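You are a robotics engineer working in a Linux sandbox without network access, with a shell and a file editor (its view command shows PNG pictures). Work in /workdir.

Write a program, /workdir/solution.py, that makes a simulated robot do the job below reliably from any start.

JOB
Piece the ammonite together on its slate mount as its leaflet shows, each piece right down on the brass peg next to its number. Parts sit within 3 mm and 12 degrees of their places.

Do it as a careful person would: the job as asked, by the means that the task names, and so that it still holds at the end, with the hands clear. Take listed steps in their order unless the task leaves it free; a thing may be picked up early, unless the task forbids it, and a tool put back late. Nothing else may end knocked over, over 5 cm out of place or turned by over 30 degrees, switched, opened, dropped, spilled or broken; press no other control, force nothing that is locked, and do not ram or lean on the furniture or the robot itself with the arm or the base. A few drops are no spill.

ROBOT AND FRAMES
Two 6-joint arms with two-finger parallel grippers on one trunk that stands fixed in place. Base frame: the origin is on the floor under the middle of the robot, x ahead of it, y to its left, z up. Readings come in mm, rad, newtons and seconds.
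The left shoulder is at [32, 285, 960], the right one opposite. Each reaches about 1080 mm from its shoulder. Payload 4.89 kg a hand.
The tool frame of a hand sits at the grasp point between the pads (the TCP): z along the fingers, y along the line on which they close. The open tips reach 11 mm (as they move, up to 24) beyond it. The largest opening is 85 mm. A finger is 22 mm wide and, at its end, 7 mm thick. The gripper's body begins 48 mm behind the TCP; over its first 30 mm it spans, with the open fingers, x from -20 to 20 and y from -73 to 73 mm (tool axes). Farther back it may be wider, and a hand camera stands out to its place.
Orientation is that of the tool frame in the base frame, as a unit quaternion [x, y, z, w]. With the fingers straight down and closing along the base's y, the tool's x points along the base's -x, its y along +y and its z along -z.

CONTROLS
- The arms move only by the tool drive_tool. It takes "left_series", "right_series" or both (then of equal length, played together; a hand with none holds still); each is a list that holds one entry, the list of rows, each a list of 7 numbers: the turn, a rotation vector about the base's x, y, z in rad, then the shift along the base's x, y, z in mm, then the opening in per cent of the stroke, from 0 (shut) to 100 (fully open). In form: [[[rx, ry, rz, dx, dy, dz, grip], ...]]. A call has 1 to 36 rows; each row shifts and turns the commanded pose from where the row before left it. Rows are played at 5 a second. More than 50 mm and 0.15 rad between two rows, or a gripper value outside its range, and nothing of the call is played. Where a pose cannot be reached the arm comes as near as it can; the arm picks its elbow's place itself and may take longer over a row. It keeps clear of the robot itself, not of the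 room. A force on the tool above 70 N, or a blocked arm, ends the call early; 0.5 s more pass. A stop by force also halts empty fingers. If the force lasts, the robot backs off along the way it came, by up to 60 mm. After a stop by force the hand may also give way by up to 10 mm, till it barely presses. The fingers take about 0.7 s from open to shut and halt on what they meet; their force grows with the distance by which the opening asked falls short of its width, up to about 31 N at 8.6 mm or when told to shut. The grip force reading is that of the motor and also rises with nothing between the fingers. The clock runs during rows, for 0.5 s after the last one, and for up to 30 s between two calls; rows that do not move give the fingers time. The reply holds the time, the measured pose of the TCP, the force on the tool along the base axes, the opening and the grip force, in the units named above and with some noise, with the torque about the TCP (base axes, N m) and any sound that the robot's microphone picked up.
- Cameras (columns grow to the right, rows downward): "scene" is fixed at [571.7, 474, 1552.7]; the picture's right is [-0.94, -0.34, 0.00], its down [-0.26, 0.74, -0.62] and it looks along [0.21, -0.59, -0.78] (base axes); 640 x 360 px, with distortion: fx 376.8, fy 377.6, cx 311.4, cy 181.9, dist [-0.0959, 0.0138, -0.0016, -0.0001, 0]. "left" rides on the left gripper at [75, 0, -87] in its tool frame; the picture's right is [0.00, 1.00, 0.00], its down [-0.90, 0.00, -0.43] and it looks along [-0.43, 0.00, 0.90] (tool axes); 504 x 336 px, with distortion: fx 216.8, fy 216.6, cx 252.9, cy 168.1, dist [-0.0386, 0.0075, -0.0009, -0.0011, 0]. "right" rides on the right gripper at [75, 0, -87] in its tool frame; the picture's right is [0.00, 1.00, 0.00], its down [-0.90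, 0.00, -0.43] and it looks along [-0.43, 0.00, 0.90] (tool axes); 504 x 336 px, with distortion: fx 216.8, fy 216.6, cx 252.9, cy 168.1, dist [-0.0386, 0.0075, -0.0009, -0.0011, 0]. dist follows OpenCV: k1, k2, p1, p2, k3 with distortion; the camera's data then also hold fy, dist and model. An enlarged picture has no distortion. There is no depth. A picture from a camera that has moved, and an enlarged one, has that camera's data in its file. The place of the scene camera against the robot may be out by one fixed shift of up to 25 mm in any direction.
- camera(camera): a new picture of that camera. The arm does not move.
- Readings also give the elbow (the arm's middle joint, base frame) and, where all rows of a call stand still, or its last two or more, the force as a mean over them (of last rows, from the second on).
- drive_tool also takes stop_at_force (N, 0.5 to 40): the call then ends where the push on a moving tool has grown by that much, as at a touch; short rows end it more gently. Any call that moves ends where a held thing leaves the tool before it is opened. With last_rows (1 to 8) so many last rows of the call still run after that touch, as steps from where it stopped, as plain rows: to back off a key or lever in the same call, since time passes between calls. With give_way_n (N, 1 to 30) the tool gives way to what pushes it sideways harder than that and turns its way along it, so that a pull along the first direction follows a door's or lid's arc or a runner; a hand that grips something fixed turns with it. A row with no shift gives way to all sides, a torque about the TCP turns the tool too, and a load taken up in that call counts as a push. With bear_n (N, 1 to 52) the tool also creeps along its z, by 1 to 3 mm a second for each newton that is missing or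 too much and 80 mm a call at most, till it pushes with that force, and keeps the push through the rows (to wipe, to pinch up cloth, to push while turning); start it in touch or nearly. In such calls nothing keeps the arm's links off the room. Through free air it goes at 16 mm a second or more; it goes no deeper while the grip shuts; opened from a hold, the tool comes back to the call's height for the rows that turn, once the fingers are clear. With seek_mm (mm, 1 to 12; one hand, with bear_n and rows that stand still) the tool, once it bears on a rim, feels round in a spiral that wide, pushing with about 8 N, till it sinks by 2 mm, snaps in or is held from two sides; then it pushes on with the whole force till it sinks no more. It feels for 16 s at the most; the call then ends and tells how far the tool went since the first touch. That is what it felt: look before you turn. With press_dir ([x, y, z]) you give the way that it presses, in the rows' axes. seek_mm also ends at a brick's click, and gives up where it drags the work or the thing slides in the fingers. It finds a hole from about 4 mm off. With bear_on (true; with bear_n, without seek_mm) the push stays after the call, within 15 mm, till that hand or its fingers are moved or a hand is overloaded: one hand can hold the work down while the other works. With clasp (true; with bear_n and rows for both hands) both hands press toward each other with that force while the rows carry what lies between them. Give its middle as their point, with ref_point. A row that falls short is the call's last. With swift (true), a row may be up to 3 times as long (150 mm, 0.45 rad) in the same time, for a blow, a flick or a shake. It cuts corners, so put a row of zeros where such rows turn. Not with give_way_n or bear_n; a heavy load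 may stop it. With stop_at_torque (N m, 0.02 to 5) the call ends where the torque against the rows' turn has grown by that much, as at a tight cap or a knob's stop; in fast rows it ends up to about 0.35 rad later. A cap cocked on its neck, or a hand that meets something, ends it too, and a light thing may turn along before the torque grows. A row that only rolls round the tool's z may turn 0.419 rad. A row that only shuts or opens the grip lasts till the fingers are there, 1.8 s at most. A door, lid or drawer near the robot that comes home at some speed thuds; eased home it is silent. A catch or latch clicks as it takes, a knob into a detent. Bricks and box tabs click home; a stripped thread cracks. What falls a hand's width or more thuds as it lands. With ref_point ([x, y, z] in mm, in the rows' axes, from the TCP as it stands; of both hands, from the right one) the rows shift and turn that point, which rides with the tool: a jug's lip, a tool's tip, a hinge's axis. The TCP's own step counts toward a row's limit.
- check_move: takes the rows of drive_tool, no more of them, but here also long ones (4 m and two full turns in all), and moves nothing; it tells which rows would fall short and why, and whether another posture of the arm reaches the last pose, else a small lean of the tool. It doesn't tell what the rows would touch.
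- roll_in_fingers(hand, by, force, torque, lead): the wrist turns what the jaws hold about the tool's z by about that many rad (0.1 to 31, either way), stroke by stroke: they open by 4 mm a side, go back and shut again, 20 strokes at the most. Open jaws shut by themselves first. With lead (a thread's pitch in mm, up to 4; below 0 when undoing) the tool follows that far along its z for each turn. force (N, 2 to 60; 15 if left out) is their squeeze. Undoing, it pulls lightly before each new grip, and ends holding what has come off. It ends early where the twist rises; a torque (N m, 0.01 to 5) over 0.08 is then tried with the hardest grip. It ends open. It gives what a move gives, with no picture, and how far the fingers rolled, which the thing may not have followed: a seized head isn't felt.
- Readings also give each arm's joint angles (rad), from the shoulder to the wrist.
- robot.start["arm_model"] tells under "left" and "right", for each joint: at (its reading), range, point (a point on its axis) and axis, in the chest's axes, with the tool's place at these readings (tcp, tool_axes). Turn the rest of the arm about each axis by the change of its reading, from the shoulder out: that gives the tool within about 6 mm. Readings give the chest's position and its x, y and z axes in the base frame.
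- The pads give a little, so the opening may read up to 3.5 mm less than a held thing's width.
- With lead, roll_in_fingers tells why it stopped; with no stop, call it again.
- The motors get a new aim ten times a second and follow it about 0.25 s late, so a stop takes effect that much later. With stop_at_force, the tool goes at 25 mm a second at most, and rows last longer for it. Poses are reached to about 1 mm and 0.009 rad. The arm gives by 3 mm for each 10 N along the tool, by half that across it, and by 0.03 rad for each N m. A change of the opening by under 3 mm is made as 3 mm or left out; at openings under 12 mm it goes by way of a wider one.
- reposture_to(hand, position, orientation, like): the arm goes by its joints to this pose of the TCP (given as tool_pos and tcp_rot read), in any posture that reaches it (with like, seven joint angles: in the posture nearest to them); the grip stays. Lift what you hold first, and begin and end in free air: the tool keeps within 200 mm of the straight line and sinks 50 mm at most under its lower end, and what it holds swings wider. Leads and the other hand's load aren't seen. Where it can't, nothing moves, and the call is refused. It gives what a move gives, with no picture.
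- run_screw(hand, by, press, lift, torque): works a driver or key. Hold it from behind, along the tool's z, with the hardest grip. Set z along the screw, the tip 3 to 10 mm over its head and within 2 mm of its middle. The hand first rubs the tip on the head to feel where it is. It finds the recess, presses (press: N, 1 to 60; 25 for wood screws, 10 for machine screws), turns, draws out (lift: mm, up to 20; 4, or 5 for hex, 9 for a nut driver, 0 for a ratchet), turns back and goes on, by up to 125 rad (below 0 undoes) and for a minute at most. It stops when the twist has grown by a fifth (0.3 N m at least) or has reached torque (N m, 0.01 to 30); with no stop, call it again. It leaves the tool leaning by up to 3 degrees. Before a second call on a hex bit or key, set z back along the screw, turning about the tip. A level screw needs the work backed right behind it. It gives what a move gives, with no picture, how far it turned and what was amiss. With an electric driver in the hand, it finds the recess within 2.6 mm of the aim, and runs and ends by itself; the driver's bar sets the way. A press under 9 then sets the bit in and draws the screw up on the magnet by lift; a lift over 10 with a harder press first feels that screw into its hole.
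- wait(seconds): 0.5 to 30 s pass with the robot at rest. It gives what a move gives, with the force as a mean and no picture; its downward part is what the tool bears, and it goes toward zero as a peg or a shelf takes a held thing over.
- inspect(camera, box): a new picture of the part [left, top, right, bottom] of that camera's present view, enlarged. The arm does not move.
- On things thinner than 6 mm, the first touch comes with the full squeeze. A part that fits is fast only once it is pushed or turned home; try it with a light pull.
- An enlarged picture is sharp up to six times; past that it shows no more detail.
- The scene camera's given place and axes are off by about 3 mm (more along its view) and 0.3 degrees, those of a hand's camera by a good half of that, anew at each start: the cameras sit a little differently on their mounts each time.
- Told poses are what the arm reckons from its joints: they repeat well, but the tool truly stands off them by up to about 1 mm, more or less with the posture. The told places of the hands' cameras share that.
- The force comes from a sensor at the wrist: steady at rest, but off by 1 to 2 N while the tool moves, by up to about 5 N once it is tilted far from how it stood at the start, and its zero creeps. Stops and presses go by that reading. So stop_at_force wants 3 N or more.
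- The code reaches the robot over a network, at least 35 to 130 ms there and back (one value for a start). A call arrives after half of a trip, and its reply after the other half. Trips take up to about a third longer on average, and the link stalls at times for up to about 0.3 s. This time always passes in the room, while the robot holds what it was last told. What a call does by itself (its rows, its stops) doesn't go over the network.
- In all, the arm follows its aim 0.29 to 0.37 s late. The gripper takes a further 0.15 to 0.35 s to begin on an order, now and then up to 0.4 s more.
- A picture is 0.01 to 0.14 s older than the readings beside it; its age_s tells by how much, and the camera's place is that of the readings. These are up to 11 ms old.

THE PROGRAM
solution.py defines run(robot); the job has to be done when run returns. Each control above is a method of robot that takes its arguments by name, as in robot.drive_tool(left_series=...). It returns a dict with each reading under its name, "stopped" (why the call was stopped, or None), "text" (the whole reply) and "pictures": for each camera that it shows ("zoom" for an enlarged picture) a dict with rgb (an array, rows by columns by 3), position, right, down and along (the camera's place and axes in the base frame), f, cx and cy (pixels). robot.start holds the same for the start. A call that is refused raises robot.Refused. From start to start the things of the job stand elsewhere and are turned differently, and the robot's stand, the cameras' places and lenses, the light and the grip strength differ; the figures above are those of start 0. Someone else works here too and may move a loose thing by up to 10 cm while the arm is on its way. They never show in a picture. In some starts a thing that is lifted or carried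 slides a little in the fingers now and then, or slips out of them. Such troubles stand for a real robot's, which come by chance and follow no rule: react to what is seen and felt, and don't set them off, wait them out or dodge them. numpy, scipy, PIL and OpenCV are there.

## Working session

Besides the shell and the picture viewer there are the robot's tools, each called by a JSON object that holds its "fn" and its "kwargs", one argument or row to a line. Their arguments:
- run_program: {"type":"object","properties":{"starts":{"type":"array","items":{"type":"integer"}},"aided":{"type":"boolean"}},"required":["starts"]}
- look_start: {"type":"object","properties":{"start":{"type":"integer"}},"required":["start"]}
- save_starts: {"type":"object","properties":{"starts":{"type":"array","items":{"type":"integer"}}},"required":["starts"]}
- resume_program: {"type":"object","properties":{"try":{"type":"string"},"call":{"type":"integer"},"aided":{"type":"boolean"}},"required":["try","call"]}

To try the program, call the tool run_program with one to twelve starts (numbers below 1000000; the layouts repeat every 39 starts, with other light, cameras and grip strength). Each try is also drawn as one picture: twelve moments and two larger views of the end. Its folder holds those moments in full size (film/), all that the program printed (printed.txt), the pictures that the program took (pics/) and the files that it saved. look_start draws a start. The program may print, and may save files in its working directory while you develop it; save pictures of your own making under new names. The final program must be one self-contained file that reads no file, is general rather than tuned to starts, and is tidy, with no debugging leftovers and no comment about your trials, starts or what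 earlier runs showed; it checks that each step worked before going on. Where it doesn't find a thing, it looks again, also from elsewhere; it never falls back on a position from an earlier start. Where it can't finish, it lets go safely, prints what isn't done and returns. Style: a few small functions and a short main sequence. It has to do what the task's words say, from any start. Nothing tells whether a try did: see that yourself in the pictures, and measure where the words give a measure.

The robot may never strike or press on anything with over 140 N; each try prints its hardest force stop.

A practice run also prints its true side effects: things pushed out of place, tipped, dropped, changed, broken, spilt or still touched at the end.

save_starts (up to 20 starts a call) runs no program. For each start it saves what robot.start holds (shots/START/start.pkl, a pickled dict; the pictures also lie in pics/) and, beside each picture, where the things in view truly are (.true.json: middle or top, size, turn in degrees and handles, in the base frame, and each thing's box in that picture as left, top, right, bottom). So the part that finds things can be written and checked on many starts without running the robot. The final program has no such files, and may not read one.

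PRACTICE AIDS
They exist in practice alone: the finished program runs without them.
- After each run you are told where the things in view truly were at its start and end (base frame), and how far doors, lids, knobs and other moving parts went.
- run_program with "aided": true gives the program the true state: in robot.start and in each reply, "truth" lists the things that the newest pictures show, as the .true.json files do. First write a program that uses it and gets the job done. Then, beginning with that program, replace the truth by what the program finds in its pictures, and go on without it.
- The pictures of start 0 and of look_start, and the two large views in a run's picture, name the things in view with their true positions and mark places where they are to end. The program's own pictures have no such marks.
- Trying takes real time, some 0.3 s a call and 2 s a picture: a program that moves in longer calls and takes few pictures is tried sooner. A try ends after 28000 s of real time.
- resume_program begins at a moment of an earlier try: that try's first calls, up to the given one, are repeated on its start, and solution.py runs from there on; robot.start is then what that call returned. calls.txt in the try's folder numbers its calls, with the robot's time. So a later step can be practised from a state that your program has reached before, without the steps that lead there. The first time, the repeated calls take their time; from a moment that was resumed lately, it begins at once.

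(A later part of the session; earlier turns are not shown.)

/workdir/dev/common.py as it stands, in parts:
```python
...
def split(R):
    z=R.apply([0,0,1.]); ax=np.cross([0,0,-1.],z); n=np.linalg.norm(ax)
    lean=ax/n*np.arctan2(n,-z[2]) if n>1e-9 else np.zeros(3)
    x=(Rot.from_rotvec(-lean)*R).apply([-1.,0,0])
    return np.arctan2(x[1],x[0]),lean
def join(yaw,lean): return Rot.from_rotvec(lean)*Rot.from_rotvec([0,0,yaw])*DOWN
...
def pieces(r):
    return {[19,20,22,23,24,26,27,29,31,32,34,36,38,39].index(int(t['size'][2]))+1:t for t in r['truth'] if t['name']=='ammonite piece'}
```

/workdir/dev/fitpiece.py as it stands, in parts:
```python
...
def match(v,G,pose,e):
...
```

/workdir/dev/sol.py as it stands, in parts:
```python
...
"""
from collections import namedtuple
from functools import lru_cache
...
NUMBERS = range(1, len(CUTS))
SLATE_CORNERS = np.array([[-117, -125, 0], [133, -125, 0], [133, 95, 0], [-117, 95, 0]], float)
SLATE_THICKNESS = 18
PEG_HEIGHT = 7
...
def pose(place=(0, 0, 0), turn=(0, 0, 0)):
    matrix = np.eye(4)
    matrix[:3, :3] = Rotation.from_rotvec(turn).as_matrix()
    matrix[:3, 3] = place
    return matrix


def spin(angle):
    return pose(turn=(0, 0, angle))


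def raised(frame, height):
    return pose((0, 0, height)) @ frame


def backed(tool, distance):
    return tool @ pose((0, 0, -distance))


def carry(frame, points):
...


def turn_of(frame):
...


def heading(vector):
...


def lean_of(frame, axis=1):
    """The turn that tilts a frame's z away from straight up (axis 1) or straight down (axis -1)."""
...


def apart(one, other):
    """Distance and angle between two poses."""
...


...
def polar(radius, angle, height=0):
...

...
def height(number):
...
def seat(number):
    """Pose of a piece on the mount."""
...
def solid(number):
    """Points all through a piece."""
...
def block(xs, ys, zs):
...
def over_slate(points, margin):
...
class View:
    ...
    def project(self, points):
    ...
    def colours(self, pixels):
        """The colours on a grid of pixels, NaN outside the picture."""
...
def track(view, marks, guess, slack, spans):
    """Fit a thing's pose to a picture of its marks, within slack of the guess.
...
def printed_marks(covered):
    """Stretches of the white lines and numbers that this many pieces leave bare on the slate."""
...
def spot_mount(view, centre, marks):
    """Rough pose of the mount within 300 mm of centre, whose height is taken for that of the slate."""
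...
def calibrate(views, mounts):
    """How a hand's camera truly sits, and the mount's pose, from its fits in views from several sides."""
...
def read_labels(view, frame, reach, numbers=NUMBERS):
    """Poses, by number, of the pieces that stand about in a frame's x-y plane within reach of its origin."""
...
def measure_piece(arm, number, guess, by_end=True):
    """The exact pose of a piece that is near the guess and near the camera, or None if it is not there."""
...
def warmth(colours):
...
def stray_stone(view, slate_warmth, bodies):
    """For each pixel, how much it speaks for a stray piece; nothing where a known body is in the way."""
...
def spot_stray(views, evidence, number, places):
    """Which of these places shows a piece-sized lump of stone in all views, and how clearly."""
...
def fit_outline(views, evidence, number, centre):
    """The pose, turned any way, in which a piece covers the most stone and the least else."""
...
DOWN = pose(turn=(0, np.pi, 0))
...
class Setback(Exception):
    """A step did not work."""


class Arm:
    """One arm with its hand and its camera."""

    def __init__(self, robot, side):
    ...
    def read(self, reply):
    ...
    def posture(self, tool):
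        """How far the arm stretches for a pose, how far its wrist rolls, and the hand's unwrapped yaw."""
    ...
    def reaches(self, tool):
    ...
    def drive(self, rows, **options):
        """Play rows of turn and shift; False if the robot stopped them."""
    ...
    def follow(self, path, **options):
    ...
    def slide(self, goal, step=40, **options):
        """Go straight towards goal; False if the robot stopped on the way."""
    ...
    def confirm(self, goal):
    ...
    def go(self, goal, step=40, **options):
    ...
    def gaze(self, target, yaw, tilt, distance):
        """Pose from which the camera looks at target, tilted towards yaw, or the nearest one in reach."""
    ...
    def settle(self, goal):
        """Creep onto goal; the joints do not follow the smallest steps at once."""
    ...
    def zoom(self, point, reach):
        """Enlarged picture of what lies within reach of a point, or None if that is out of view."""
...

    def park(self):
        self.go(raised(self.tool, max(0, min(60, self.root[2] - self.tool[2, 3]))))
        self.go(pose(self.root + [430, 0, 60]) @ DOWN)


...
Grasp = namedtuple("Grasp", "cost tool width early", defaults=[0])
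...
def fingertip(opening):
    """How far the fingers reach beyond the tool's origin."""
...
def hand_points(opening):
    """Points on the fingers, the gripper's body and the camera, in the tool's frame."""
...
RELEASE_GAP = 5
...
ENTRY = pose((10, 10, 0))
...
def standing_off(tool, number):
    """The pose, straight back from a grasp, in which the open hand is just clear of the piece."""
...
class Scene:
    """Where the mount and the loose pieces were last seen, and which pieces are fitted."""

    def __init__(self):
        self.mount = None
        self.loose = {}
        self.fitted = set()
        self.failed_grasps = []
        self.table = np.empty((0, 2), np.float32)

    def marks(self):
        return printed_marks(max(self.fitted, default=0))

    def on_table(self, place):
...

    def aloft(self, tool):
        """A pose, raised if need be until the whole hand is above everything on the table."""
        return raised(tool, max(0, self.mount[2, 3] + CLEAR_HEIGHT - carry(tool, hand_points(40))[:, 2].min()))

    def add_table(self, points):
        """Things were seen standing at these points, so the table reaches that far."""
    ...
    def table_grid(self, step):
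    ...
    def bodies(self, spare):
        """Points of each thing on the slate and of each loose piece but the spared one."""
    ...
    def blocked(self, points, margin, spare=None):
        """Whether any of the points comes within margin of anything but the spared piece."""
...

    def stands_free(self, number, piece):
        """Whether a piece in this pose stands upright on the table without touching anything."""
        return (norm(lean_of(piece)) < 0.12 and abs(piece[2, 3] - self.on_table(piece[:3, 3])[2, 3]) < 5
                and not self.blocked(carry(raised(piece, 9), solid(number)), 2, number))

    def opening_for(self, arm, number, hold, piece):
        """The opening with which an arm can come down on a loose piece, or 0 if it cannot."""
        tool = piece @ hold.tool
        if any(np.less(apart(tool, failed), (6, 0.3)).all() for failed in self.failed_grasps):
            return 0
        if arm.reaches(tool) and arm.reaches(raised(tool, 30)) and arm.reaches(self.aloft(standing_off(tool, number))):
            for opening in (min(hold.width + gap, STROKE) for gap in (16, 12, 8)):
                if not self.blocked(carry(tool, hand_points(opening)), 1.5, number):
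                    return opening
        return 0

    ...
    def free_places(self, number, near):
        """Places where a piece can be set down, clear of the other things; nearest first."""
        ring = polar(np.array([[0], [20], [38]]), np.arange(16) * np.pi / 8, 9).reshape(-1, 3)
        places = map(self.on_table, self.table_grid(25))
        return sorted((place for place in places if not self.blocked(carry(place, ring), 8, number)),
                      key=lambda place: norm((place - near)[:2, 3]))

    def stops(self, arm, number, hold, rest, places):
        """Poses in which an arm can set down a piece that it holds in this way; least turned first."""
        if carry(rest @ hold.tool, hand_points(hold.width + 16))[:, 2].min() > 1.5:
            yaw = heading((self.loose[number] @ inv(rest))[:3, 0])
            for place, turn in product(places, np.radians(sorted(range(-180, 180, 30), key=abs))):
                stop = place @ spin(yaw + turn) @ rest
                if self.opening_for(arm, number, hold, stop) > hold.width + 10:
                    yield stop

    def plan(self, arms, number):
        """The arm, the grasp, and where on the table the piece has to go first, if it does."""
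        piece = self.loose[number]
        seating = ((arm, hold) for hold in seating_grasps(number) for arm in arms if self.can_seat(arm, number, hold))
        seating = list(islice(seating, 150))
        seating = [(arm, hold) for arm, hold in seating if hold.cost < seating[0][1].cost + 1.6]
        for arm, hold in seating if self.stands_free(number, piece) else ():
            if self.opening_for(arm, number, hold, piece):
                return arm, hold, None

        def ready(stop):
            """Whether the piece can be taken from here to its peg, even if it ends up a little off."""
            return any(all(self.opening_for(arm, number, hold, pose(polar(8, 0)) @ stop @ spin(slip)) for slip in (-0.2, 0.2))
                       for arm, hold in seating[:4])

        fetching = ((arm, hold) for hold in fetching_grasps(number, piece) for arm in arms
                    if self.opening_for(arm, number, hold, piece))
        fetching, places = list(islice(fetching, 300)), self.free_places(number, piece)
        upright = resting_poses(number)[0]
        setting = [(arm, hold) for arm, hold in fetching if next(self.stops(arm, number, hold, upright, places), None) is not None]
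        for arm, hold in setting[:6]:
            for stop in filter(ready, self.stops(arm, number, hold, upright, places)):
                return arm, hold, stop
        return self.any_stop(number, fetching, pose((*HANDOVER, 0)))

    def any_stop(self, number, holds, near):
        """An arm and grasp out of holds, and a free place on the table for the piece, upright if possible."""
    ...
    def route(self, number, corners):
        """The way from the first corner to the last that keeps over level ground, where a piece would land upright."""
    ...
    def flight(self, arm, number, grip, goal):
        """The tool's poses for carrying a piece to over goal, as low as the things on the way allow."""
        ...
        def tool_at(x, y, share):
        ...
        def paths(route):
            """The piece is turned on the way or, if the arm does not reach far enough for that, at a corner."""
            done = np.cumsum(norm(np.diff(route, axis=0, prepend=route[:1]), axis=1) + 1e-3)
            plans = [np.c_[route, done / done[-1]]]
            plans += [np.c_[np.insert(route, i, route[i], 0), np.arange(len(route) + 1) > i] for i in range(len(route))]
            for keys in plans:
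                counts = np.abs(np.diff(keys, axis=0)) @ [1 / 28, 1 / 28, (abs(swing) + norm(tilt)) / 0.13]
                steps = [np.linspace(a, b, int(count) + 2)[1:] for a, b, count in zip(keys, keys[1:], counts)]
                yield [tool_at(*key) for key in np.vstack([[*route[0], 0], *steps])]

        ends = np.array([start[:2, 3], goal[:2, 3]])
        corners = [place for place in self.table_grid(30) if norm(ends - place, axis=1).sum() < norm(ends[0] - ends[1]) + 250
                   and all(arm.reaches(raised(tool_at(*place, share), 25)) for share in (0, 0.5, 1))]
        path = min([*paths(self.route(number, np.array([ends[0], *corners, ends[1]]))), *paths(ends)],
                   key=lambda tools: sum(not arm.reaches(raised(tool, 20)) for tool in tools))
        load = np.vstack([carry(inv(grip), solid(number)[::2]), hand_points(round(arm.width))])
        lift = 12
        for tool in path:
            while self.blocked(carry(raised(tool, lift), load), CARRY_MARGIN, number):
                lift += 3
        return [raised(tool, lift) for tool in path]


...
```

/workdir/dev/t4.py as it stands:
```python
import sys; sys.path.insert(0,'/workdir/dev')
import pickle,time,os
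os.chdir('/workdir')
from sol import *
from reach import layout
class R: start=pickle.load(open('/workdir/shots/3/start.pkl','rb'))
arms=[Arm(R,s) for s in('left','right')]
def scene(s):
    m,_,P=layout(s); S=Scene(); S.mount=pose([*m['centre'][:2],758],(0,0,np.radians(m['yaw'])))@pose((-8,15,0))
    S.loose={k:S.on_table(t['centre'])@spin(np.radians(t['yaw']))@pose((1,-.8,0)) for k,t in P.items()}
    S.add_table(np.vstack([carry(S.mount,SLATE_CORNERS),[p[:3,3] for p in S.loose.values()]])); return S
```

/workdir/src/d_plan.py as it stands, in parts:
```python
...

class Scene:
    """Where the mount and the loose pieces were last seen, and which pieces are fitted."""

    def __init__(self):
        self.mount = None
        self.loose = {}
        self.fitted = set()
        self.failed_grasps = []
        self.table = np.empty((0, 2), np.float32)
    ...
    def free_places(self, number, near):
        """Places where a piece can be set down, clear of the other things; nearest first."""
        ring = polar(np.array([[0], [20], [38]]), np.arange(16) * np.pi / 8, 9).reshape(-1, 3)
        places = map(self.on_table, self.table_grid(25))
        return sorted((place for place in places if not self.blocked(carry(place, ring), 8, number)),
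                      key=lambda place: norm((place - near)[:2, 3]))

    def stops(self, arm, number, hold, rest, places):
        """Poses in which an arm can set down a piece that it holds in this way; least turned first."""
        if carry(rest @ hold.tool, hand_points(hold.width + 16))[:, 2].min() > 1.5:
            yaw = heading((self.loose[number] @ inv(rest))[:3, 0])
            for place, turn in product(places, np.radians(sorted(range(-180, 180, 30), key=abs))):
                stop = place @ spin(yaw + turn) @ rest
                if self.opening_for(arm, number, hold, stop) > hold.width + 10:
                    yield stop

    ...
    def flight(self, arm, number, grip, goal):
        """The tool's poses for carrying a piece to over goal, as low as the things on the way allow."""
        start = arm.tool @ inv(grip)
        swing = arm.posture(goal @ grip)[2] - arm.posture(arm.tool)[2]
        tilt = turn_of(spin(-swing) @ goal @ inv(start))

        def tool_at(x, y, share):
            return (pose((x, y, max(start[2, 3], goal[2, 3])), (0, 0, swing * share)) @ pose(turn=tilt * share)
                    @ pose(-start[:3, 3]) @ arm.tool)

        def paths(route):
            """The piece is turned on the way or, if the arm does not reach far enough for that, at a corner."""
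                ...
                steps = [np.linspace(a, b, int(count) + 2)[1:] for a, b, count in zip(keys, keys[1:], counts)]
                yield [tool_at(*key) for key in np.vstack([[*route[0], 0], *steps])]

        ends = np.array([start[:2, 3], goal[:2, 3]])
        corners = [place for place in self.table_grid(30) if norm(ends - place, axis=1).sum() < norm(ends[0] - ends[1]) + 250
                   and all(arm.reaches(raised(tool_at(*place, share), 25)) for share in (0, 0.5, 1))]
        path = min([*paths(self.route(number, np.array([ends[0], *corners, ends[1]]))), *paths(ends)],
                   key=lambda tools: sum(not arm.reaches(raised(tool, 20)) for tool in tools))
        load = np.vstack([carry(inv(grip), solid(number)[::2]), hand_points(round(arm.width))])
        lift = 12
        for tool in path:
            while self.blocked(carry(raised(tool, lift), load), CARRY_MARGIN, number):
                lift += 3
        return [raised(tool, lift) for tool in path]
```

```bash
cd /workdir && python - <<'E'
p='src/d_plan.py'; s=open(p).read()
def rep(a,b):
    global s
    assert s.count(a)==1,(s.count(a),a)
    s=s.replace(a,b)
rep('''        self.loose = {}
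        self.fitted = set()
''','''        self.loose = {}
        self.unread = set()
        self.lost = {}
        self.fitted = set()
''')
rep('''    """Where the mount and the loose pieces were last seen, and which pieces are fitted."""
''','''    """What is known: the mount's pose, the poses of the loose pieces, which of these were found by their
    outline alone (unread), where the lost ones were last, and which are fitted."""
''')
rep('''    def marks(self):''','''    def missing(self):
        return [number for number in NUMBERS if number not in self.fitted]

    def lose(self, number, piece):
        self.lost[number] = piece[:3, 3]
        self.loose.pop(number, None)
        self.fitted.discard(number)

    def note(self, pieces):
        """Take in pieces whose labels were read, if they stand upright and touch nothing."""
        for number, piece in pieces.items():
            if (number not in self.fitted and norm(lean_of(piece)) < 0.12
                    and abs((piece - self.ground(piece[:3, 3]))[2, 3]) < 5
                    and not self.blocked(carry(raised(piece, 3), solid(number)), 1, number)):
                self.loose[number] = piece
                self.unread.discard(number)
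                self.add_table(piece[None, :3, 3])

    def marks(self):''')
rep('''    def aloft(self''','''    def on_slate(self, place, margin=0):
        return over_slate(carry(inv(self.mount), [[place[0], place[1], self.mount[2, 3]]]), margin)[0]

    def ground(self, place):
        return raised(self.on_table(place), SLATE_THICKNESS * self.on_slate(place))

    def aloft(self''')
a=s.index("    def stands_free"); b=s.index("    def opening_for"); s=s[:a]+s[b:]
rep("if not self.blocked(carry(tool, hand_points(opening)), 1.5, number):","if not self.blocked(carry(raised(tool, -2), hand_points(opening)), 1.5, number):")
rep('''        """Places where a piece can be set down, clear of the other things; nearest first."""''','''        """Level places where a piece can be set down, clear of the other things; nearest first, the slate last."""''')
rep('''        places = map(self.on_table, self.table_grid(25))
''','''        places = [self.ground(place) for place in self.table_grid(25) if self.on_slate(place, -30) == self.on_slate(place)]
''')
rep("key=lambda place: norm((place - near)[:2, 3]))","key=lambda place: (self.on_slate(place[:3, 3]), norm((place - near)[:2, 3])))")
rep("[:, 2].min() > 1.5:","[:, 2].min() > 3.5:")
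rep("for arm, hold in seating if self.stands_free(number, piece) else ():","for arm, hold in () if number in self.unread else seating:")
rep('''        path = min([*paths(self.route(number, np.array([ends[0], *corners, ends[1]]))), *paths(ends)],
                   key=lambda tools: sum(not arm.reaches(raised(tool, 20)) for tool in tools))
''','''        routes = [self.route(number, np.array([ends[0], *corners, ends[1]])), ends]
        routes += [np.insert(ends, 1, place, 0) for place in sorted(corners, key=detour)[:1]]
        path = min((tools for route in routes for tools in paths(route)),
                   key=lambda tools: sum(not arm.reaches(raised(tool, 20)) for tool in tools))
''')
rep('''        ends = np.array([start[:2, 3], goal[:2, 3]])
        corners = [place for place in self.table_grid(30) if norm(ends - place, axis=1).sum() < norm(ends[0] - ends[1]) + 250
                   and all(arm.reaches(raised(tool_at(*place, share), 25)) for share in (0, 0.5, 1))]
''','''        def detour(place):
            return norm(ends - place, axis=1).sum() - norm(ends[0] - ends[1])

        ends = np.array([start[:2, 3], goal[:2, 3]])
        corners = [place for place in self.table_grid(30) if detour(place) < 300
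                   and all(arm.reaches(raised(tool_at(*place, share), 25)) for share in np.linspace(0, 1, 5))]
''')
open(p,'w').write(s)
p='src/a_kit.py'; s=open(p).read()
rep("from collections import namedtuple","from collections import Counter, namedtuple")
open(p,'w').write(s)
E
cat > src/e_look.py <<'E'


# ---------------------------------------------------------------- looking round

AHEAD = np.array([830.0, 0, 760])
TILE = 150
MOUNT_SLACK = (10, 10, 1, 0.004, 0.004, 0.1)
SEATED = (2.5, np.radians(8))


class Lookout:
    """Keeps the scene up to date with the hands' cameras. Only one arm is over the table at a time."""

    def __init__(self, robot):
        self.arms = [Arm(robot, side) for side in ("left", "right")]
        self.arm = self.arms[0]
        self.scene = Scene()

    def use(self, arm):
        if arm is not self.arm:
            self.arm.park()
        self.arm = arm

    def use_arm_for(self, point):
        """Change arms if a point is too far on the other one's side."""
        if point[1] * self.arm.sign < -120 and not self.arm.holding:
            self.use(self.arms[int(point[1] < 0)])

    def look(self, target, yaw, tilt, distance, reach):
        """Enlarged picture of what is within reach of a target, or None if the arm cannot get it in view."""
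        tool = self.arm.gaze(target, yaw, tilt, distance)
        if not self.arm.slide(tool if self.scene.mount is None else self.scene.aloft(tool)):
            raise Setback(f"the {self.arm.side} arm was stopped: {self.arm.stopped}")
        return self.arm.zoom(target, reach)

    def find_mount(self):
        """Look for the mount from several places until its printed lines match."""
        around = AHEAD if self.scene.mount is None else self.scene.mount[:3, 3]
        marks = self.scene.marks()
        for centre in around + [[0, 0, 0], [-80, 130, 0], [-80, -130, 0], [100, 0, 0]]:
            self.use_arm_for(centre)
            view = self.look(centre + [40, 0, 0], 0, 0.45, 300, 300)
            for rise in (0, -20, 20, -40, 40) if view else ():
                guess = spot_mount(view, centre + [0, 0, rise], marks)
                mount, (lines, _) = track(view, marks, guess, (10, 10, 10, 0.01, 0.01, 0.1), (5, 3, 2, 1))
                print("mount", mount[:3, 3].round(1), lines, _, len(marks[0][0]))  #DBG
                if lines > 0.4 * len(marks[0][0]):
                    self.scene.mount = mount
                    return
        raise Setback("the mount was not found")

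    def calibrate_camera(self):
        """Learn how the hand's camera sits by looking at the bare mount from five sides; False if it has gone."""
        arm, marks, target = self.arm, printed_marks(0), carry(self.scene.mount, [0, -15, 0])
        views, mounts = [], []
        for yaw, tilt in np.radians([(-80, 40), (-40, 10), (0, 45), (40, 10), (80, 40)]):
            view = self.look(target, heading(target - arm.root) + yaw, tilt, 210, 110)
            mount, (lines, _) = track(view, marks, self.scene.mount, (9, 9, 9, 0.03, 0.03, 0.1), (7, 4, 2.5, 1.5, 1, 0.6))
            if lines < 0.4 * len(marks[0][0]):
                return False
            views.append(view)
            mounts.append(mount)
        arm.correction, self.scene.mount = calibrate(views, mounts)
        slate = carry(self.scene.mount, polar(np.arange(40, 90, 5)[:, None], np.arange(60) * np.pi / 30))
        arm.slate_warmth = np.nanmedian([warmth(view.colours(view.project(slate))) for view in views])
        print("calibrated", arm.side, arm.correction[:3, 3].round(2), self.scene.mount[:3, 3].round(2), arm.slate_warmth)  #DBG
        return True

    def check_mount(self, point, reach):
        """Measure the mount anew round a point."""
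        view = self.arm.zoom(point, reach)
        mount, found = track(view, self.scene.marks(), self.scene.mount, MOUNT_SLACK, (3, 2, 1, 0.6))
        print("  mount", np.array(found), (carry(mount @ inv(self.scene.mount), point) - point).round(2))  #DBG
        if sum(found) < 50:
            self.arm.go(self.scene.aloft(raised(self.arm.tool, 50)))
            self.find_mount()
            raise Setback("the mount was not where it had been")
        self.scene.mount = mount

    def search(self, numbers, tiles, yaw=0.0):
        """Read the labels on one tile after another; True once these pieces are known."""
        for tile in tiles:
            target = tile[:3, 3] + [0, 0, 28]
            self.use_arm_for(target)
            view = self.look(target, yaw, 0.3 + max(0, target[0] - 850) / 900, 290, 95)
            self.scene.note(read_labels(view, tile, 88) if view else {})
            if all(number in self.scene.loose for number in numbers):
                return True
        return False

    def survey(self):
        """Find the mount, calibrate both cameras on it, and find the pieces round it."""
        for arm in self.arms:
            arm.park()
        self.find_mount()
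        for arm in self.arms:
            self.use(arm)
            if not self.calibrate_camera():
                self.find_mount()
                if not self.calibrate_camera():
                    raise Setback("the mount could not be measured")
        self.scene.add_table(carry(self.scene.mount, SLATE_CORNERS))
        steps = [(x * (-1) ** row, y) for row, y in enumerate(np.arange(-2.5, 3)) for x in np.arange(-1.5, 2)]
        self.search(NUMBERS, map(self.scene.on_table, self.scene.mount[:2, 3] + TILE * np.array(steps)))
        print("survey", sorted(self.scene.loose))  #DBG

    def circle(self, number, centre, reach):
        """Pictures of a spot from all round, and what in them speaks for a stray piece."""
        self.use_arm_for(centre)
        views = [self.look(centre, heading(centre - self.arm.root) + yaw, tilt, 230, reach)
                 for yaw, tilt in np.radians([(-120, 45), (-60, 50), (0, 50), (0, 10), (60, 50), (120, 45)])]
        views = list(filter(None, views))
        return views, [stray_stone(view, self.arm.slate_warmth, self.scene.bodies(number)) for view in views]

    def search_outline(self, number, near):
        """Look for a piece that may have tipped over or lie against something; True if it is found."""
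        centre, score = self.scene.on_table(near)[:3, 3] + [0, 0, 25], 0
        for reach, spread in ((130, 110), (60, 20)):
            views, evidence = self.circle(number, centre, reach)
            across, floor = np.arange(-spread, spread + 1, 3), self.scene.on_table(near)[2, 3]
            places = block(centre[0] + across, centre[1] + across, floor + np.arange(7, 50, 3))
            centre, score = spot_stray(views, evidence, number, places) if len(views) > 2 else (centre, 0)
            print("  stray", number, centre.round(), round(score, 2), len(views))  #DBG
            if score < 0.2:
                return False
        if not self.search([number], [self.scene.ground(centre)]):
            self.scene.loose[number] = fit_outline(views, evidence, number, centre)
            self.scene.unread.add(number)
            print("  STRAY", number, self.scene.loose[number][:3, 3].round(), "up", self.scene.loose[number][2, :3].round(2))  #DBG
        return True

    def find_piece(self, number):
        """Search ever farther from where a piece was last, and from another side if that fails."""
        centre = self.scene.mount[:3, 3]
        near = self.scene.lost.get(number, centre)
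        places = near[:2] + TILE * np.array(sorted(product(range(-3, 4), range(-6, 7)), key=norm))
        places = places[(np.abs(places - centre[:2]) < [340, 560]).all(1)]
        if not (self.search([number], [self.scene.ground(near), *map(self.scene.on_table, places[:9])])
                or self.search_outline(number, near)
                or self.search([number], map(self.scene.on_table, places + 40), yaw=0.5)
                or any(self.search_outline(number, place) for place in places[1:9])):
            raise GivingUp(f"piece {number} was not found")

    def is_seated(self, number):
        place = self.scene.mount @ seat(number)
        piece = measure_piece(self.arm, number, place, by_end=False)
        print("  RESULT", number, *(["none"] if piece is None else ((inv(place) @ piece)[:3, 3].round(2), np.degrees(turn_of(inv(place) @ piece)).round(1))))  #DBG
        return piece is not None and np.less(apart(piece, place), SEATED).all()

    def take_stock(self):
        """Look over the mount, from more than one side if need be, and see which pieces sit on their pegs."""
        scene = self.scene
        unseen = scene.fitted | (set(scene.missing()[:1]) - set(scene.loose))
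        centre = scene.mount[:3, 3]
        self.use_arm_for(centre)
        for yaw in (0, 1.2, -1.2):
            self.look(centre + polar(45, yaw), yaw, 0.5, 220, 125)
            self.check_mount(centre, 125)
            seated = set(filter(self.is_seated, unseen))
            scene.fitted |= seated
            unseen = unseen - seated
            if not unseen:
                break
        for number in unseen & scene.fitted:
            scene.lose(number, scene.mount @ seat(number))
E
git mv 2>/dev/null; rm src/e_job.py; cat > src/f_job.py <<'E'


# ---------------------------------------------------------------- the job

SQUEEZE = 7
BESIDE = pose((1, 2, 0))
MOST_STEPS = 24


class Job(Lookout):
    """Moves the pieces. While one is handled, grip is the tool's pose in the frame of that piece."""

    grip = None

    def held_pose(self):
        return self.arm.tool @ inv(self.grip)

    def sight(self, number, hold, exactly):
        """On the way down to a piece, see that it is still where it was and that the grasp still fits."""
        arm, scene = self.arm, self.scene
        expected = scene.loose[number]
        scene.lose(number, expected)
        view = arm.zoom(expected[:3, 3] + [0, 0, 25], 80)
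        scene.note(read_labels(view, scene.ground(expected[:3, 3]), 85) if view else {})
        piece = scene.loose.get(number)
        if piece is None or apart(piece, expected)[0] > 8 or not scene.opening_for(arm, number, hold, piece):
            print("  MOVED", number, None if piece is None else (piece - expected)[:3, 3].round())  #DBG
            return False
        if exactly:
            arm.go(standing_off(piece @ hold.tool, number), stop_at_force=8)
            exact = measure_piece(arm, number, piece)
            if exact is None or apart(exact, piece)[0] > 4:
                print("  MOVED LATE", number, None if exact is None else (exact - piece)[:3, 3].round())  #DBG
                arm.go(scene.aloft(arm.tool))
                return False
            print("  exact", (inv(piece) @ exact)[:3, 3].round(1), exact[:3, 3].round(1), np.degrees(lean_of(exact)).round(1))  #DBG
            scene.loose[number] = exact
        return True

    def approach(self, number):
        """Bring an open hand over a piece; returns the grasp, and where the piece has to go first if it does."""
        scene = self.scene
        for _ in range(5):
            just_found = number not in scene.loose
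            if just_found:
                self.find_piece(number)
            arm, hold, stop = scene.plan(self.arms, number)
            print("plan", number, arm.side, describe(number, hold), None if stop is None else (stop[:3, 3].round(), stop[2, :3].round(1)), self.arm.reply["clock"])  #DBG
            self.use(arm)
            arm.opening = scene.opening_for(arm, number, hold, scene.loose[number])
            arm.go(scene.aloft(standing_off(scene.loose[number] @ hold.tool, number)))
            if (just_found and stop is not None) or self.sight(number, hold, exactly=stop is None):
                return hold, stop
        raise Setback(f"piece {number} could not be approached")

    def pick(self, number, hold):
        arm, piece = self.arm, self.scene.loose[number]
        tool = piece @ hold.tool
        self.grip = hold.tool
        if apart(arm.tool, standing_off(tool, number))[0] > 5:
            arm.go(standing_off(tool, number), stop_at_force=8)
        if arm.slide(tool, step=5, stop_at_force=6):
            arm.grip(hold.width - SQUEEZE)
        print("  gripped", arm.width, hold.width, arm.holding, arm.reply[arm.side + "_force"], str(arm.stopped)[:60])  #DBG
        if not arm.holding or abs(arm.width - hold.width) > 6:
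            self.scene.failed_grasps.append(tool)
            self.release(number, piece, max(0, hold.width + 10 - arm.width))
            raise Setback(f"the fingers missed piece {number}")
        arm.go(raised(arm.tool, 6), step=3)

    def check_grip(self, number):
        """Measure anew how a piece sits in the fingers; returns its pose."""
        piece = measure_piece(self.arm, number, self.held_pose()) if self.arm.holding else None
        if piece is None:
            raise Setback(f"piece {number} is not seen in the fingers")
        change = inv(self.held_pose()) @ piece  #DBG
        print("  in hand", change[:3, 3].round(2), np.degrees(turn_of(change)).round(1), self.arm.width, self.arm.reply[self.arm.side + "_force"])  #DBG
        self.grip = inv(piece) @ self.arm.tool
        return piece

    def bring(self, number, goal):
        """Carry the held piece to over goal."""
        path = self.scene.flight(self.arm, number, self.grip, goal)
        print("  carry at", round((path[0] @ inv(self.grip))[2, 3] - 740), len(path), self.held_pose()[:3, 3].round(), goal[:3, 3].round())  #DBG
        self.arm.go(path[0], step=20)
        self.arm.follow(path)
        self.arm.confirm(path[-1])

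    def release(self, number, piece, gap):
        """Open the fingers by gap and draw them back. The piece counts as lost until it has been seen again."""
        self.scene.lose(number, piece)
        self.grip = None
        self.arm.grip(self.arm.width + gap)
        self.arm.go(standing_off(self.arm.tool, number), step=8)

    def set_down(self, number, stop):
        self.bring(number, stop)
        self.arm.slide(raised(stop, 8) @ self.grip, step=5, stop_at_force=4)
        if not self.arm.stopped:
            self.arm.slide(raised(stop, -5) @ self.grip, step=2, stop_at_force=4)
        print("  set down", (self.held_pose() - stop)[:3, 3].round(1), str(self.arm.stopped)[:60])  #DBG
        self.release(number, self.held_pose(), 12)
        self.arm.go(self.scene.aloft(self.arm.tool))

    def lower_onto_peg(self, number, early):
        """Lower the held piece until it is on its peg and at most this many mm short of the slate."""
        arm, place = self.arm, self.scene.mount @ seat(number)
        for _ in range(3):
            arm.go(raised(place @ BESIDE, PEG_HEIGHT + 4) @ self.grip, step=5, stop_at_force=6)
            self.check_grip(number)
            arm.settle(raised(place, PEG_HEIGHT + 1.5) @ self.grip)
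            arm.slide(raised(place, early - 1.5) @ self.grip, step=2, stop_at_force=6)
            print("  down", (inv(place) @ self.held_pose())[:3, 3].round(2), arm.reply[arm.side + "_force"], str(arm.stopped)[:70])  #DBG
            if (self.check_grip(number) - place)[2, 3] > early + 1:
                arm.drive(np.zeros((3, 6)), bear_n=12, seek_mm=3, press_dir=[0, 0, -1])
                print("  SEEK", (inv(place) @ self.held_pose())[:3, 3].round(2), arm.reply["text"].split("chest axes")[-1][60:400].replace("\n", " "))  #DBG
                self.check_grip(number)
            offset = (inv(place) @ self.held_pose())[:3, 3]
            print("  let go at", offset.round(2))  #DBG
            if offset[2] < PEG_HEIGHT - 1.8 and norm(offset[:2]) < 3:
                return
        raise Setback(f"piece {number} does not go onto its peg")

    def insert(self, number, early):
        self.check_grip(number)
        self.bring(number, self.scene.mount @ seat(number) @ ENTRY)
        self.check_grip(number)
        self.check_mount((self.scene.mount @ seat(number))[:3, 3], 70)
        self.lower_onto_peg(number, early)
        self.release(number, self.held_pose(), RELEASE_GAP + 1)
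        if not self.is_seated(number):
            raise Setback(f"piece {number} is not down on its peg")
        self.scene.fitted.add(number)
        self.arm.go(self.scene.aloft(self.arm.tool))

    def move(self, number):
        """Take a piece to its peg, or to a place from which it can be taken there."""
        hold, stop = self.approach(number)
        self.pick(number, hold)
        if stop is None:
            self.insert(number, hold.early)
        else:
            self.set_down(number, stop)

    def let_go(self):
        """Lower what is still held until it rests on something, open the fingers and raise the hand clear."""
        arm = self.arm
        if arm.holding:
            arm.slide(raised(arm.tool, -150), step=4, stop_at_force=4)
        arm.grip(arm.width + RELEASE_GAP + 1)
        arm.slide(raised(backed(arm.tool, 25), 25), step=10)

    def recover(self, number):
        """Put down what is still held, and find out how things stand."""
        if self.grip is not None and self.arm.holding:
            self.scene.loose[number] = piece = self.held_pose()
            *_, stop = self.scene.any_stop(number, [(self.arm, Grasp(0, self.grip, round(self.arm.width)))], piece)
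            self.set_down(number, stop)
        elif self.grip is not None:
            self.release(number, self.held_pose(), RELEASE_GAP + 1)
        self.arm.go(self.scene.aloft(self.arm.tool))
        self.take_stock()

    def assemble(self):
        """Fit the pieces in their order, take stock after each setback, and once more at the end."""
        steps, in_doubt = Counter(), False
        while in_doubt or self.scene.missing():
            number = min(self.scene.missing(), default=None)
            steps[number] += 1
            if steps[number] > MOST_STEPS:
                raise GivingUp("too many setbacks")
            try:
                if in_doubt:
                    self.recover(number)
                    in_doubt = False
                else:
                    self.move(number)
                    in_doubt = not self.scene.missing()
            except Setback as setback:
                print(f"Setback: {setback}")
                in_doubt = True


def describe(number, hold):  #DBG
    tip = carry(hold.tool, [0, 0, fingertip(hold.width)])  #DBG
    angles = np.degrees([np.arctan2(hold.tool[2, 0], -hold.tool[2, 2]), np.arcsin(hold.tool[2, 1]), heading(hold.tool[:3, 1])])  #DBG
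    return "%.1f(p%.0f c%.0f y%.0f l%.2f e%d w%d)" % (hold.cost, *angles, tip[2] / height(number), hold.early, hold.width)  #DBG
#DBG
#DBG
def run(robot):
    job = Job(robot)
    try:
        job.survey()
        job.assemble()
        print("All pieces are on their pegs.")
    except (Setback, GivingUp, robot.Refused) as trouble:
        print(f"Not done ({trouble}); pieces not fitted: {job.scene.missing()}")
        job.let_go()
    job.arm.park()
    print("CLOCK", job.arm.reply["clock"])  #DBG
E
python - <<'E'
p='/workdir/src/c_arm.py'; s=open(p).read()
s=s.replace('''    """A step did not work."""
''','''    """A step did not work."""


class GivingUp(Exception):
    """The job cannot be finished."""
''')
s=s.replace('''    def park(self):
        self.go(raised(self.tool, max(0, min(60, self.root[2] - self.tool[2, 3]))))
        self.go(pose(self.root + [430, 0, 60]) @ DOWN)
''','''    def park(self):
        self.slide(raised(self.tool, max(0, min(60, self.root[2] - self.tool[2, 3]))))
        self.slide(pose(self.root + [430, 0, 60]) @ DOWN)
''')
open(p,'w').write(s)
E
cat > dev/build.sh <<'E'
cd /workdir
python - "$@" <<'PY'
import glob,sys
t=''.join(open(f).read() for f in sorted(glob.glob('src/[a-z]_*.py')))
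t=t.replace('#GLYPHS\n',open('dev/glyphs.txt').read())
open('dev/sol.py','w').write(t)
a=sys.argv[1:]
if a[:1]==['final']:
    t=''.join(l for l in t.splitlines(True) if not l.rstrip().endswith('#DBG')); a=[]
open('solution.py','w').write(t+''.join(open(f).read() for f in a))
PY
E
bash dev/build.sh; python -m pyflakes solution.py 2>&1 | head; cd dev; export OMP_NUM_THREADS=1 OPENBLAS_NUM_THREADS=1; (timeout 500 python t5.py 0 3 7 10 11 > /tmp/a.txt 2>&1 &) ; timeout 500 python t5.py 12 13 14 17 5 > /tmp/b.txt 2>&1; sleep 20; cat /tmp/a.txt /tmp/b.txt
```

```text
python3.13: No module named pyflakes
0 [15, 15, 18, 15, 15, 33, 36, 15, 27, 15, 15, 21, 15, 15] 2:3.7(p10 c0 y84 l0.20 e0 w30) 204mm 2s | 4:5.1(p30 c0 y84 l0.39 e0 w33) 344mm 2s | 5:0.0(p-0 c0 y174 l0.13 e0 w29) 304mm 2s | 9:REACH 808 125 | 9:seat 4.1(p10 c0 y174 l0.55 e4 w38) | 13:4.3(p10 c0 y84 l0.16 e0 w57) 62mm 3s
3 [15, 15, 15, 15, 33, 33, 18, 15, 21, 15, 15, 42, 15, 15] 2:3.2(p-10 c0 y-96 l0.26 e0 w30) 122mm 1s | 6:0.0(p-0 c0 y174 l0.14 e0 w30) 5mm 2s | 7:5.0(p20 c0 y84 l0.25 e0 w47) 248mm 3s | 9:0.0(p-0 c0 y174 l0.19 e0 w38) 89mm 2s | 13:4.6(p-20 c0 y-96 l0.24 e0 w57) 94mm 2s
7 [15, 15, 21, 21, 33, 15, 36, 15, 15, 15, 42, 15, 48] 4:6.1(p30 c0 y-96 l0.35 e0 w33) 119mm 1s | 6:2.6(p20 c0 y174 l0.31 e0 w30) 75mm 2s | 7:REACH 809 132 | 9:0.0(p-0 c0 y174 l0.19 e0 w38) 164mm 5s | 9:0.0(p-0 c0 y174 l0.19 e0 w38) 0mm 5s | 9:0.0(p-0 c0 y174 l0.19 e0 w38) 0mm 6s | 9:0.0(p-0 c0 y174 l0.19 e0 w38) 0mm 5s | LOOP
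10 [18, 15, 15, 15, 33, 33, 36, 27, 15, 15, 15, 15, 15, 15] 4:2.6(p20 c0 y174 l0.30 e0 w26) 87mm 2s | 7:REACH 1122 159 | 7:8.3(p50 c-6 y1 l0.55 e0 w36) 57mm 2s | 9:0.0(p-0 c0 y174 l0.19 e0 w38) 366mm 3s | 13:7.0(p40 c0 y-96 l0.23 e0 w56) 138mm 2s
11 [15, 15, 15, 15, 27, 15, 36, 15, 15, 15, 15, 15, 15, 15] 7:4.6(p-40 c0 y-6 l0.34 e0 w34) 303mm 2s | 7:REACH 809 153
12 [18, 15, 21, 15, 15, 15, 15, 15, 21, 15, 15, 15, 15, 15] 4:1.6(p-10 c0 y174 l0.29 e0 w26) 53mm 2s
13 [15, 15, 15, 15, 15, 21, 36, 15, 24, 15, 15, 42, 15, 15] 5:0.0(p-0 c0 y174 l0.13 e0 w29) 240mm 2s | 9:0.0(p-0 c0 y174 l0.19 e0 w38) 121mm 4s
14 [15, 15, 15, 15, 15, 15, 36, 15, 24, 15, 30, 15, 15, 15] 13:2.0(p20 c0 y-6 l0.24 e0 w50) 54mm 2s
17 [15, 15, 15, 15, 33, 15, 36, 15, 30, 15, 15, 15, 15, 15] 1:0.6(p-0 c0 y174 l0.26 e0 w21) 139mm 2s | 4:2.6(p20 c0 y174 l0.30 e0 w26) 343mm 2s | 7:1.0(p-10 c0 y174 l0.16 e0 w34) 5mm 3s | 7:seat 4.2(p35 c0 y-6 l0.55 e2 w33) | 9:0.0(p-0 c0 y174 l0.19 e0 w38) 48mm 2s
5 [15, 15, 15, 15, 33, 33, 18, 27, 24, 15, 15, 42, 15, 15] 1:0.6(p-0 c0 y174 l0.26 e0 w21) 41mm 2s | 3:0.6(p-0 c0 y174 l0.28 e0 w25) 76mm 2s | 4:2.6(p20 c0 y174 l0.30 e0 w26) 61mm 2s | 6:0.0(p-0 c0 y174 l0.14 e0 w30) 20mm 2s | 7:0.0(p-0 c0 y174 l0.16 e0 w34) 133mm 3s | 7:seat 6.2(p-0 c-12 y174 l0.45 e4 w34) | 9:0.0(p-0 c0 y174 l0.19 e0 w38) 110mm 3s | 13:2.0(p20 c0 y174 l0.24 e0 w49) 69mm 2s
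```

```bash
cd /workdir && python - <<'E'
p='src/d_plan.py'; s=open(p).read()
def rep(a,b):
    global s
    assert s.count(a)==1,(s.count(a),a)
    s=s.replace(a,b)
rep('''                if self.opening_for(arm, number, hold, stop) > hold.width + 10:
''','''                if (self.opening_for(arm, number, hold, stop) > hold.width + 10
                        and all(map(arm.reaches, arm.path(self.loose[number] @ hold.tool, stop @ hold.tool, 60)[1:]))):
''')
open(p,'w').write(s)
E
bash dev/build.sh; cd dev; export OMP_NUM_THREADS=1 OPENBLAS_NUM_THREADS=1; cat > t12.py <<'E'
from t4 import *
S=scene(7); k=9; S.fitted=set(range(1,k))
for j in range(1,k): S.loose.pop(j,None)
print(S.loose[9][:3,3])
for p in S.free_places(k,S.mount):
    if p[0,3]<800 or S.on_slate(p[:3,3]): print(p[:3,3].round(),[round(a.posture(raised(p,30)@DOWN)[0]) for a in arms])
E
python t12.py; python t5.py 10
```

```text
[ 834.47218588 -379.83320428  740.        ]
[754. 259. 740.] [601, 863]
[ 779. -316.  740.] [921, 616]
[ 854. -116.  758.] [851, 742]
[ 879. -116.  758.] [872, 766]
10 [18, 15, 15, 15, 33, 33, 36, 27, 15, 15, 15, 15, 15, 15] 4:2.6(p20 c0 y174 l0.30 e0 w26) 87mm 2s | 7:REACH 1122 159 | 7:8.3(p50 c-6 y1 l0.55 e0 w36) 57mm 2s | 9:0.0(p-0 c0 y174 l0.19 e0 w38) 366mm 4s | 13:7.0(p40 c0 y-96 l0.23 e0 w56) 138mm 2s
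```

```bash
cd /workdir && python - <<'E'
p='src/d_plan.py'; s=open(p).read()
def rep(a,b):
    global s
    assert s.count(a)==1,(s.count(a),a)
    s=s.replace(a,b)
rep('''                        and all(map(arm.reaches, arm.path(self.loose[number] @ hold.tool, stop @ hold.tool, 60)[1:]))):
''','''                        and Transfer(arm, hold.tool, self.loose[number], stop).is_straight()):
''')
rep('''class Scene:''','''class Transfer:
    """Ways of carrying a piece level from one pose to another; grip is the tool's pose in its frame."""

    def __init__(self, arm, grip, start, goal):
        self.arm, self.ends = arm, np.array([start[:2, 3], goal[:2, 3]])
        self.level = max(start[2, 3], goal[2, 3])
        self.swing = arm.posture(goal @ grip)[2] - arm.posture(start @ grip)[2]
        self.tilt = turn_of(spin(-self.swing) @ goal @ inv(start))
        self.hand = pose(-start[:3, 3]) @ start @ grip

    def tool(self, x, y, share):
        """The tool's pose when the piece is at x, y and has done this share of its turn."""
        return pose((x, y, self.level), (0, 0, self.swing * share)) @ pose(turn=self.tilt * share) @ self.hand

    def paths(self, route):
        """The tool's poses along a route, with the piece turned on the way, or at one of the corners."""
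        done = np.cumsum(norm(np.diff(route, axis=0, prepend=route[:1]), axis=1) + 1e-3)
        plans = [np.c_[route, done / done[-1]]]
        plans += [np.c_[np.insert(route, i, route[i], 0), np.arange(len(route) + 1) > i] for i in range(len(route))]
        for keys in plans:
            counts = np.abs(np.diff(keys, axis=0)) @ [1 / 28, 1 / 28, (abs(self.swing) + norm(self.tilt)) / 0.13]
            steps = [np.linspace(a, b, int(count) + 2)[1:] for a, b, count in zip(keys, keys[1:], counts)]
            yield [self.tool(*key) for key in np.vstack([[*route[0], 0], *steps])]

    def out_of_reach(self, tools):
        return sum(not self.arm.reaches(raised(tool, 20)) for tool in tools)

    def is_straight(self):
        return not self.out_of_reach(next(self.paths(self.ends))[1:])

    def corners(self, places):
        """Those of the places that are not far out of the way and where the piece can be turned; nearest first."""
        detours = [norm(self.ends - place, axis=1).sum() - norm(np.diff(self.ends, axis=0)) for place in places]
        return [place for detour, place in sorted(zip(detours, places))
                if detour < 300 and not self.out_of_reach(self.tool(*place, share) for share in np.linspace(0, 1, 5))]


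class Scene:''')
a=s.index("        start = arm.tool @ inv(grip)\n"); b=s.index("        load = np.vstack")
s=s[:a]+'''        transfer = Transfer(arm, grip, arm.tool @ inv(grip), goal)
        (first, last), corners = transfer.ends, transfer.corners(self.table_grid(30))
        routes = [self.route(number, np.array([first, *corners, last])), [first, last], [first, *corners[:1], last]]
        path = min((tools for route in routes for tools in transfer.paths(np.array(route))), key=transfer.out_of_reach)
'''+s[b:]
rep('''        ring = polar(np.array([[0], [20], [38]]), np.arange(16) * np.pi / 8, 9).reshape(-1, 3)
        places = [self.ground(place) for place in self.table_grid(25) if self.on_slate(place, -30) == self.on_slate(place)]
''','''        size = norm(solid(number)[:, :2], axis=1).max()
        ring = polar((size + 8) * np.array([[0], [0.5], [1]]), np.arange(16) * np.pi / 8, 9).reshape(-1, 3)
        places = [self.ground(place) for place in self.table_grid(20)
                  if self.on_slate(place, -0.8 * size) == self.on_slate(place)]
''')
open(p,'w').write(s)
E
bash dev/build.sh; cd dev; export OMP_NUM_THREADS=1 OPENBLAS_NUM_THREADS=1; python t12.py | tail -12; (timeout 550 python t5.py 7 10 0 1 2 3 4 5 6 8 9 11 12 13 > /tmp/a.txt 2>&1 &) ; timeout 550 python t5.py 14 15 16 17 18 19 20 21 22 23 24 25 26 27 28 > /tmp/b.txt 2>&1; sleep 10; cat /tmp/a.txt /tmp/b.txt | sed 's/\[.*\]//'
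```

```text
[ 834.47218588 -379.83320428  740.        ]
[744. 249. 740.] [594, 848]
[744. 269. 740.] [589, 863]
[ 784. -311.  740.] [921, 621]
[ 764. -311.  740.] [907, 601]
[ 784. -331.  740.] [936, 619]
[ 884. -111.  758.] [873, 772]
[ 744. -111.  758.] [758, 642]
7  4:6.1(p30 c0 y-96 l0.35 e0 w33) 113mm 2s | 6:2.6(p20 c0 y174 l0.31 e0 w30) 77mm 2s | 7:REACH 809 132 | 9:0.0(p-0 c0 y174 l0.19 e0 w38) 284mm 4s
10  4:2.6(p20 c0 y174 l0.30 e0 w26) 96mm 2s | 7:8.3(p50 c-6 y1 l0.55 e0 w36) 87mm 2s | 7:REACH 810 150 | 9:0.0(p-0 c0 y174 l0.19 e0 w38) 362mm 5s | 13:7.0(p40 c0 y-96 l0.23 e0 w56) 140mm 3s
0  2:3.7(p10 c0 y84 l0.20 e0 w30) 112mm 2s | 4:5.1(p30 c0 y84 l0.39 e0 w33) 236mm 2s | 5:0.0(p-0 c0 y174 l0.13 e0 w29) 289mm 2s | 9:REACH 808 125 | 9:seat 4.1(p10 c0 y174 l0.55 e4 w38) | 13:4.3(p10 c0 y84 l0.16 e0 w57) 71mm 2s
1  4:2.3(p10 c0 y-6 l0.24 e0 w26) 101mm 2s | 7:0.0(p-0 c0 y174 l0.16 e0 w34) 183mm 4s | 9:0.0(p-0 c0 y174 l0.19 e0 w38) 44mm 2s | 13:3.0(p30 c0 y-6 l0.26 e0 w49) 109mm 3s
2  
3  2:3.2(p-10 c0 y-96 l0.26 e0 w30) 118mm 2s | 6:0.0(p-0 c0 y174 l0.14 e0 w30) 14mm 2s | 7:5.0(p20 c0 y84 l0.25 e0 w47) 287mm 4s | 9:0.0(p-0 c0 y174 l0.19 e0 w38) 74mm 3s | 13:4.6(p-20 c0 y-96 l0.24 e0 w57) 89mm 2s
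4  7:5.0(p40 c0 y174 l0.42 e0 w34) 285mm 3s | 9:0.0(p-0 c0 y-6 l0.19 e0 w38) 68mm 3s | 13:seat 3.4(p5 c8 y173 l0.43 e2 w50)
5  1:0.6(p-0 c0 y174 l0.26 e0 w21) 48mm 2s | 3:0.6(p-0 c0 y174 l0.28 e0 w25) 60mm 2s | 4:2.6(p20 c0 y174 l0.30 e0 w26) 77mm 2s | 6:0.0(p-0 c0 y174 l0.14 e0 w30) 10mm 2s | 7:0.0(p-0 c0 y174 l0.16 e0 w34) 122mm 3s | 7:seat 7.1(p5 c-12 y175 l0.48 e4 w34) | 9:0.0(p-0 c0 y174 l0.19 e0 w38) 104mm 4s | 13:2.0(p20 c0 y174 l0.24 e0 w49) 72mm 3s
6  6:REACH 810 147 | 7:0.0(p-0 c0 y174 l0.16 e0 w34) 207mm 4s | 7:REACH 810 147
8  7:3.8(p20 c0 y84 l0.20 e0 w47) 323mm 5s | 9:0.0(p-0 c0 y-6 l0.19 e0 w38) 148mm 5s
14  13:2.0(p20 c0 y-6 l0.24 e0 w50) 54mm 2s
15  4:3.2(p-10 c0 y-96 l0.27 e0 w33) 66mm 1s | 13:seat 3.4(p10 c0 y174 l0.52 e4 w48)
16  4:7.8(p40 c-8 y-180 l0.62 e0 w26) 312mm 2s | 5:0.0(p-0 c0 y174 l0.13 e0 w29) 174mm 2s | 7:1.0(p10 c0 y174 l0.16 e0 w34) 83mm 3s | 7:seat 3.6(p30 c0 y-6 l0.52 e2 w33) | 9:0.0(p-0 c0 y174 l0.19 e0 w38) 235mm 6s | 9:seat 3.6(p-5 c0 y-6 l0.52 e4 w38)
17  1:0.6(p-0 c0 y174 l0.26 e0 w21) 66mm 3s | 4:2.6(p20 c0 y174 l0.30 e0 w26) 347mm 3s | 7:1.0(p-10 c0 y174 l0.16 e0 w34) 5mm 3s | 7:seat 4.2(p35 c0 y-6 l0.55 e2 w33) | 9:0.0(p-0 c0 y174 l0.19 e0 w38) 48mm 2s
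18  4:3.7(p20 c0 y174 l0.31 e0 w26) 174mm 2s
19  9:0.0(p-0 c0 y174 l0.19 e0 w38) 112mm 4s
20  7:1.0(p10 c0 y174 l0.16 e0 w34) 35mm 2s | 9:0.0(p-0 c0 y174 l0.19 e0 w38) 437mm 4s
21  9:0.0(p-0 c0 y174 l0.19 e0 w38) 149mm 4s
22  13:seat 3.4(p5 c8 y173 l0.43 e2 w50)
23  4:4.0(p30 c0 y-6 l0.42 e0 w26) 66mm 2s | 6:4.7(p-40 c0 y-6 l0.39 e0 w30) 273mm 2s | 13:4.4(p-20 c0 y84 l0.11 e0 w57) 94mm 2s
24  4:3.1(p-10 c0 y84 l0.17 e0 w33) 84mm 1s | 7:3.5(p-10 c0 y-96 l0.10 e0 w47) 323mm 4s | 9:0.0(p-0 c0 y174 l0.19 e0 w38) 166mm 4s
25  
26  
27  4:4.4(p10 c-10 y175 l0.42 e0 w26) 133mm 2s | 6:2.6(p20 c0 y174 l0.31 e0 w30) 175mm 3s | 9:REACH 808 160
28  7:4.2(p20 c0 y-96 l0.16 e0 w47) 128mm 2s
```

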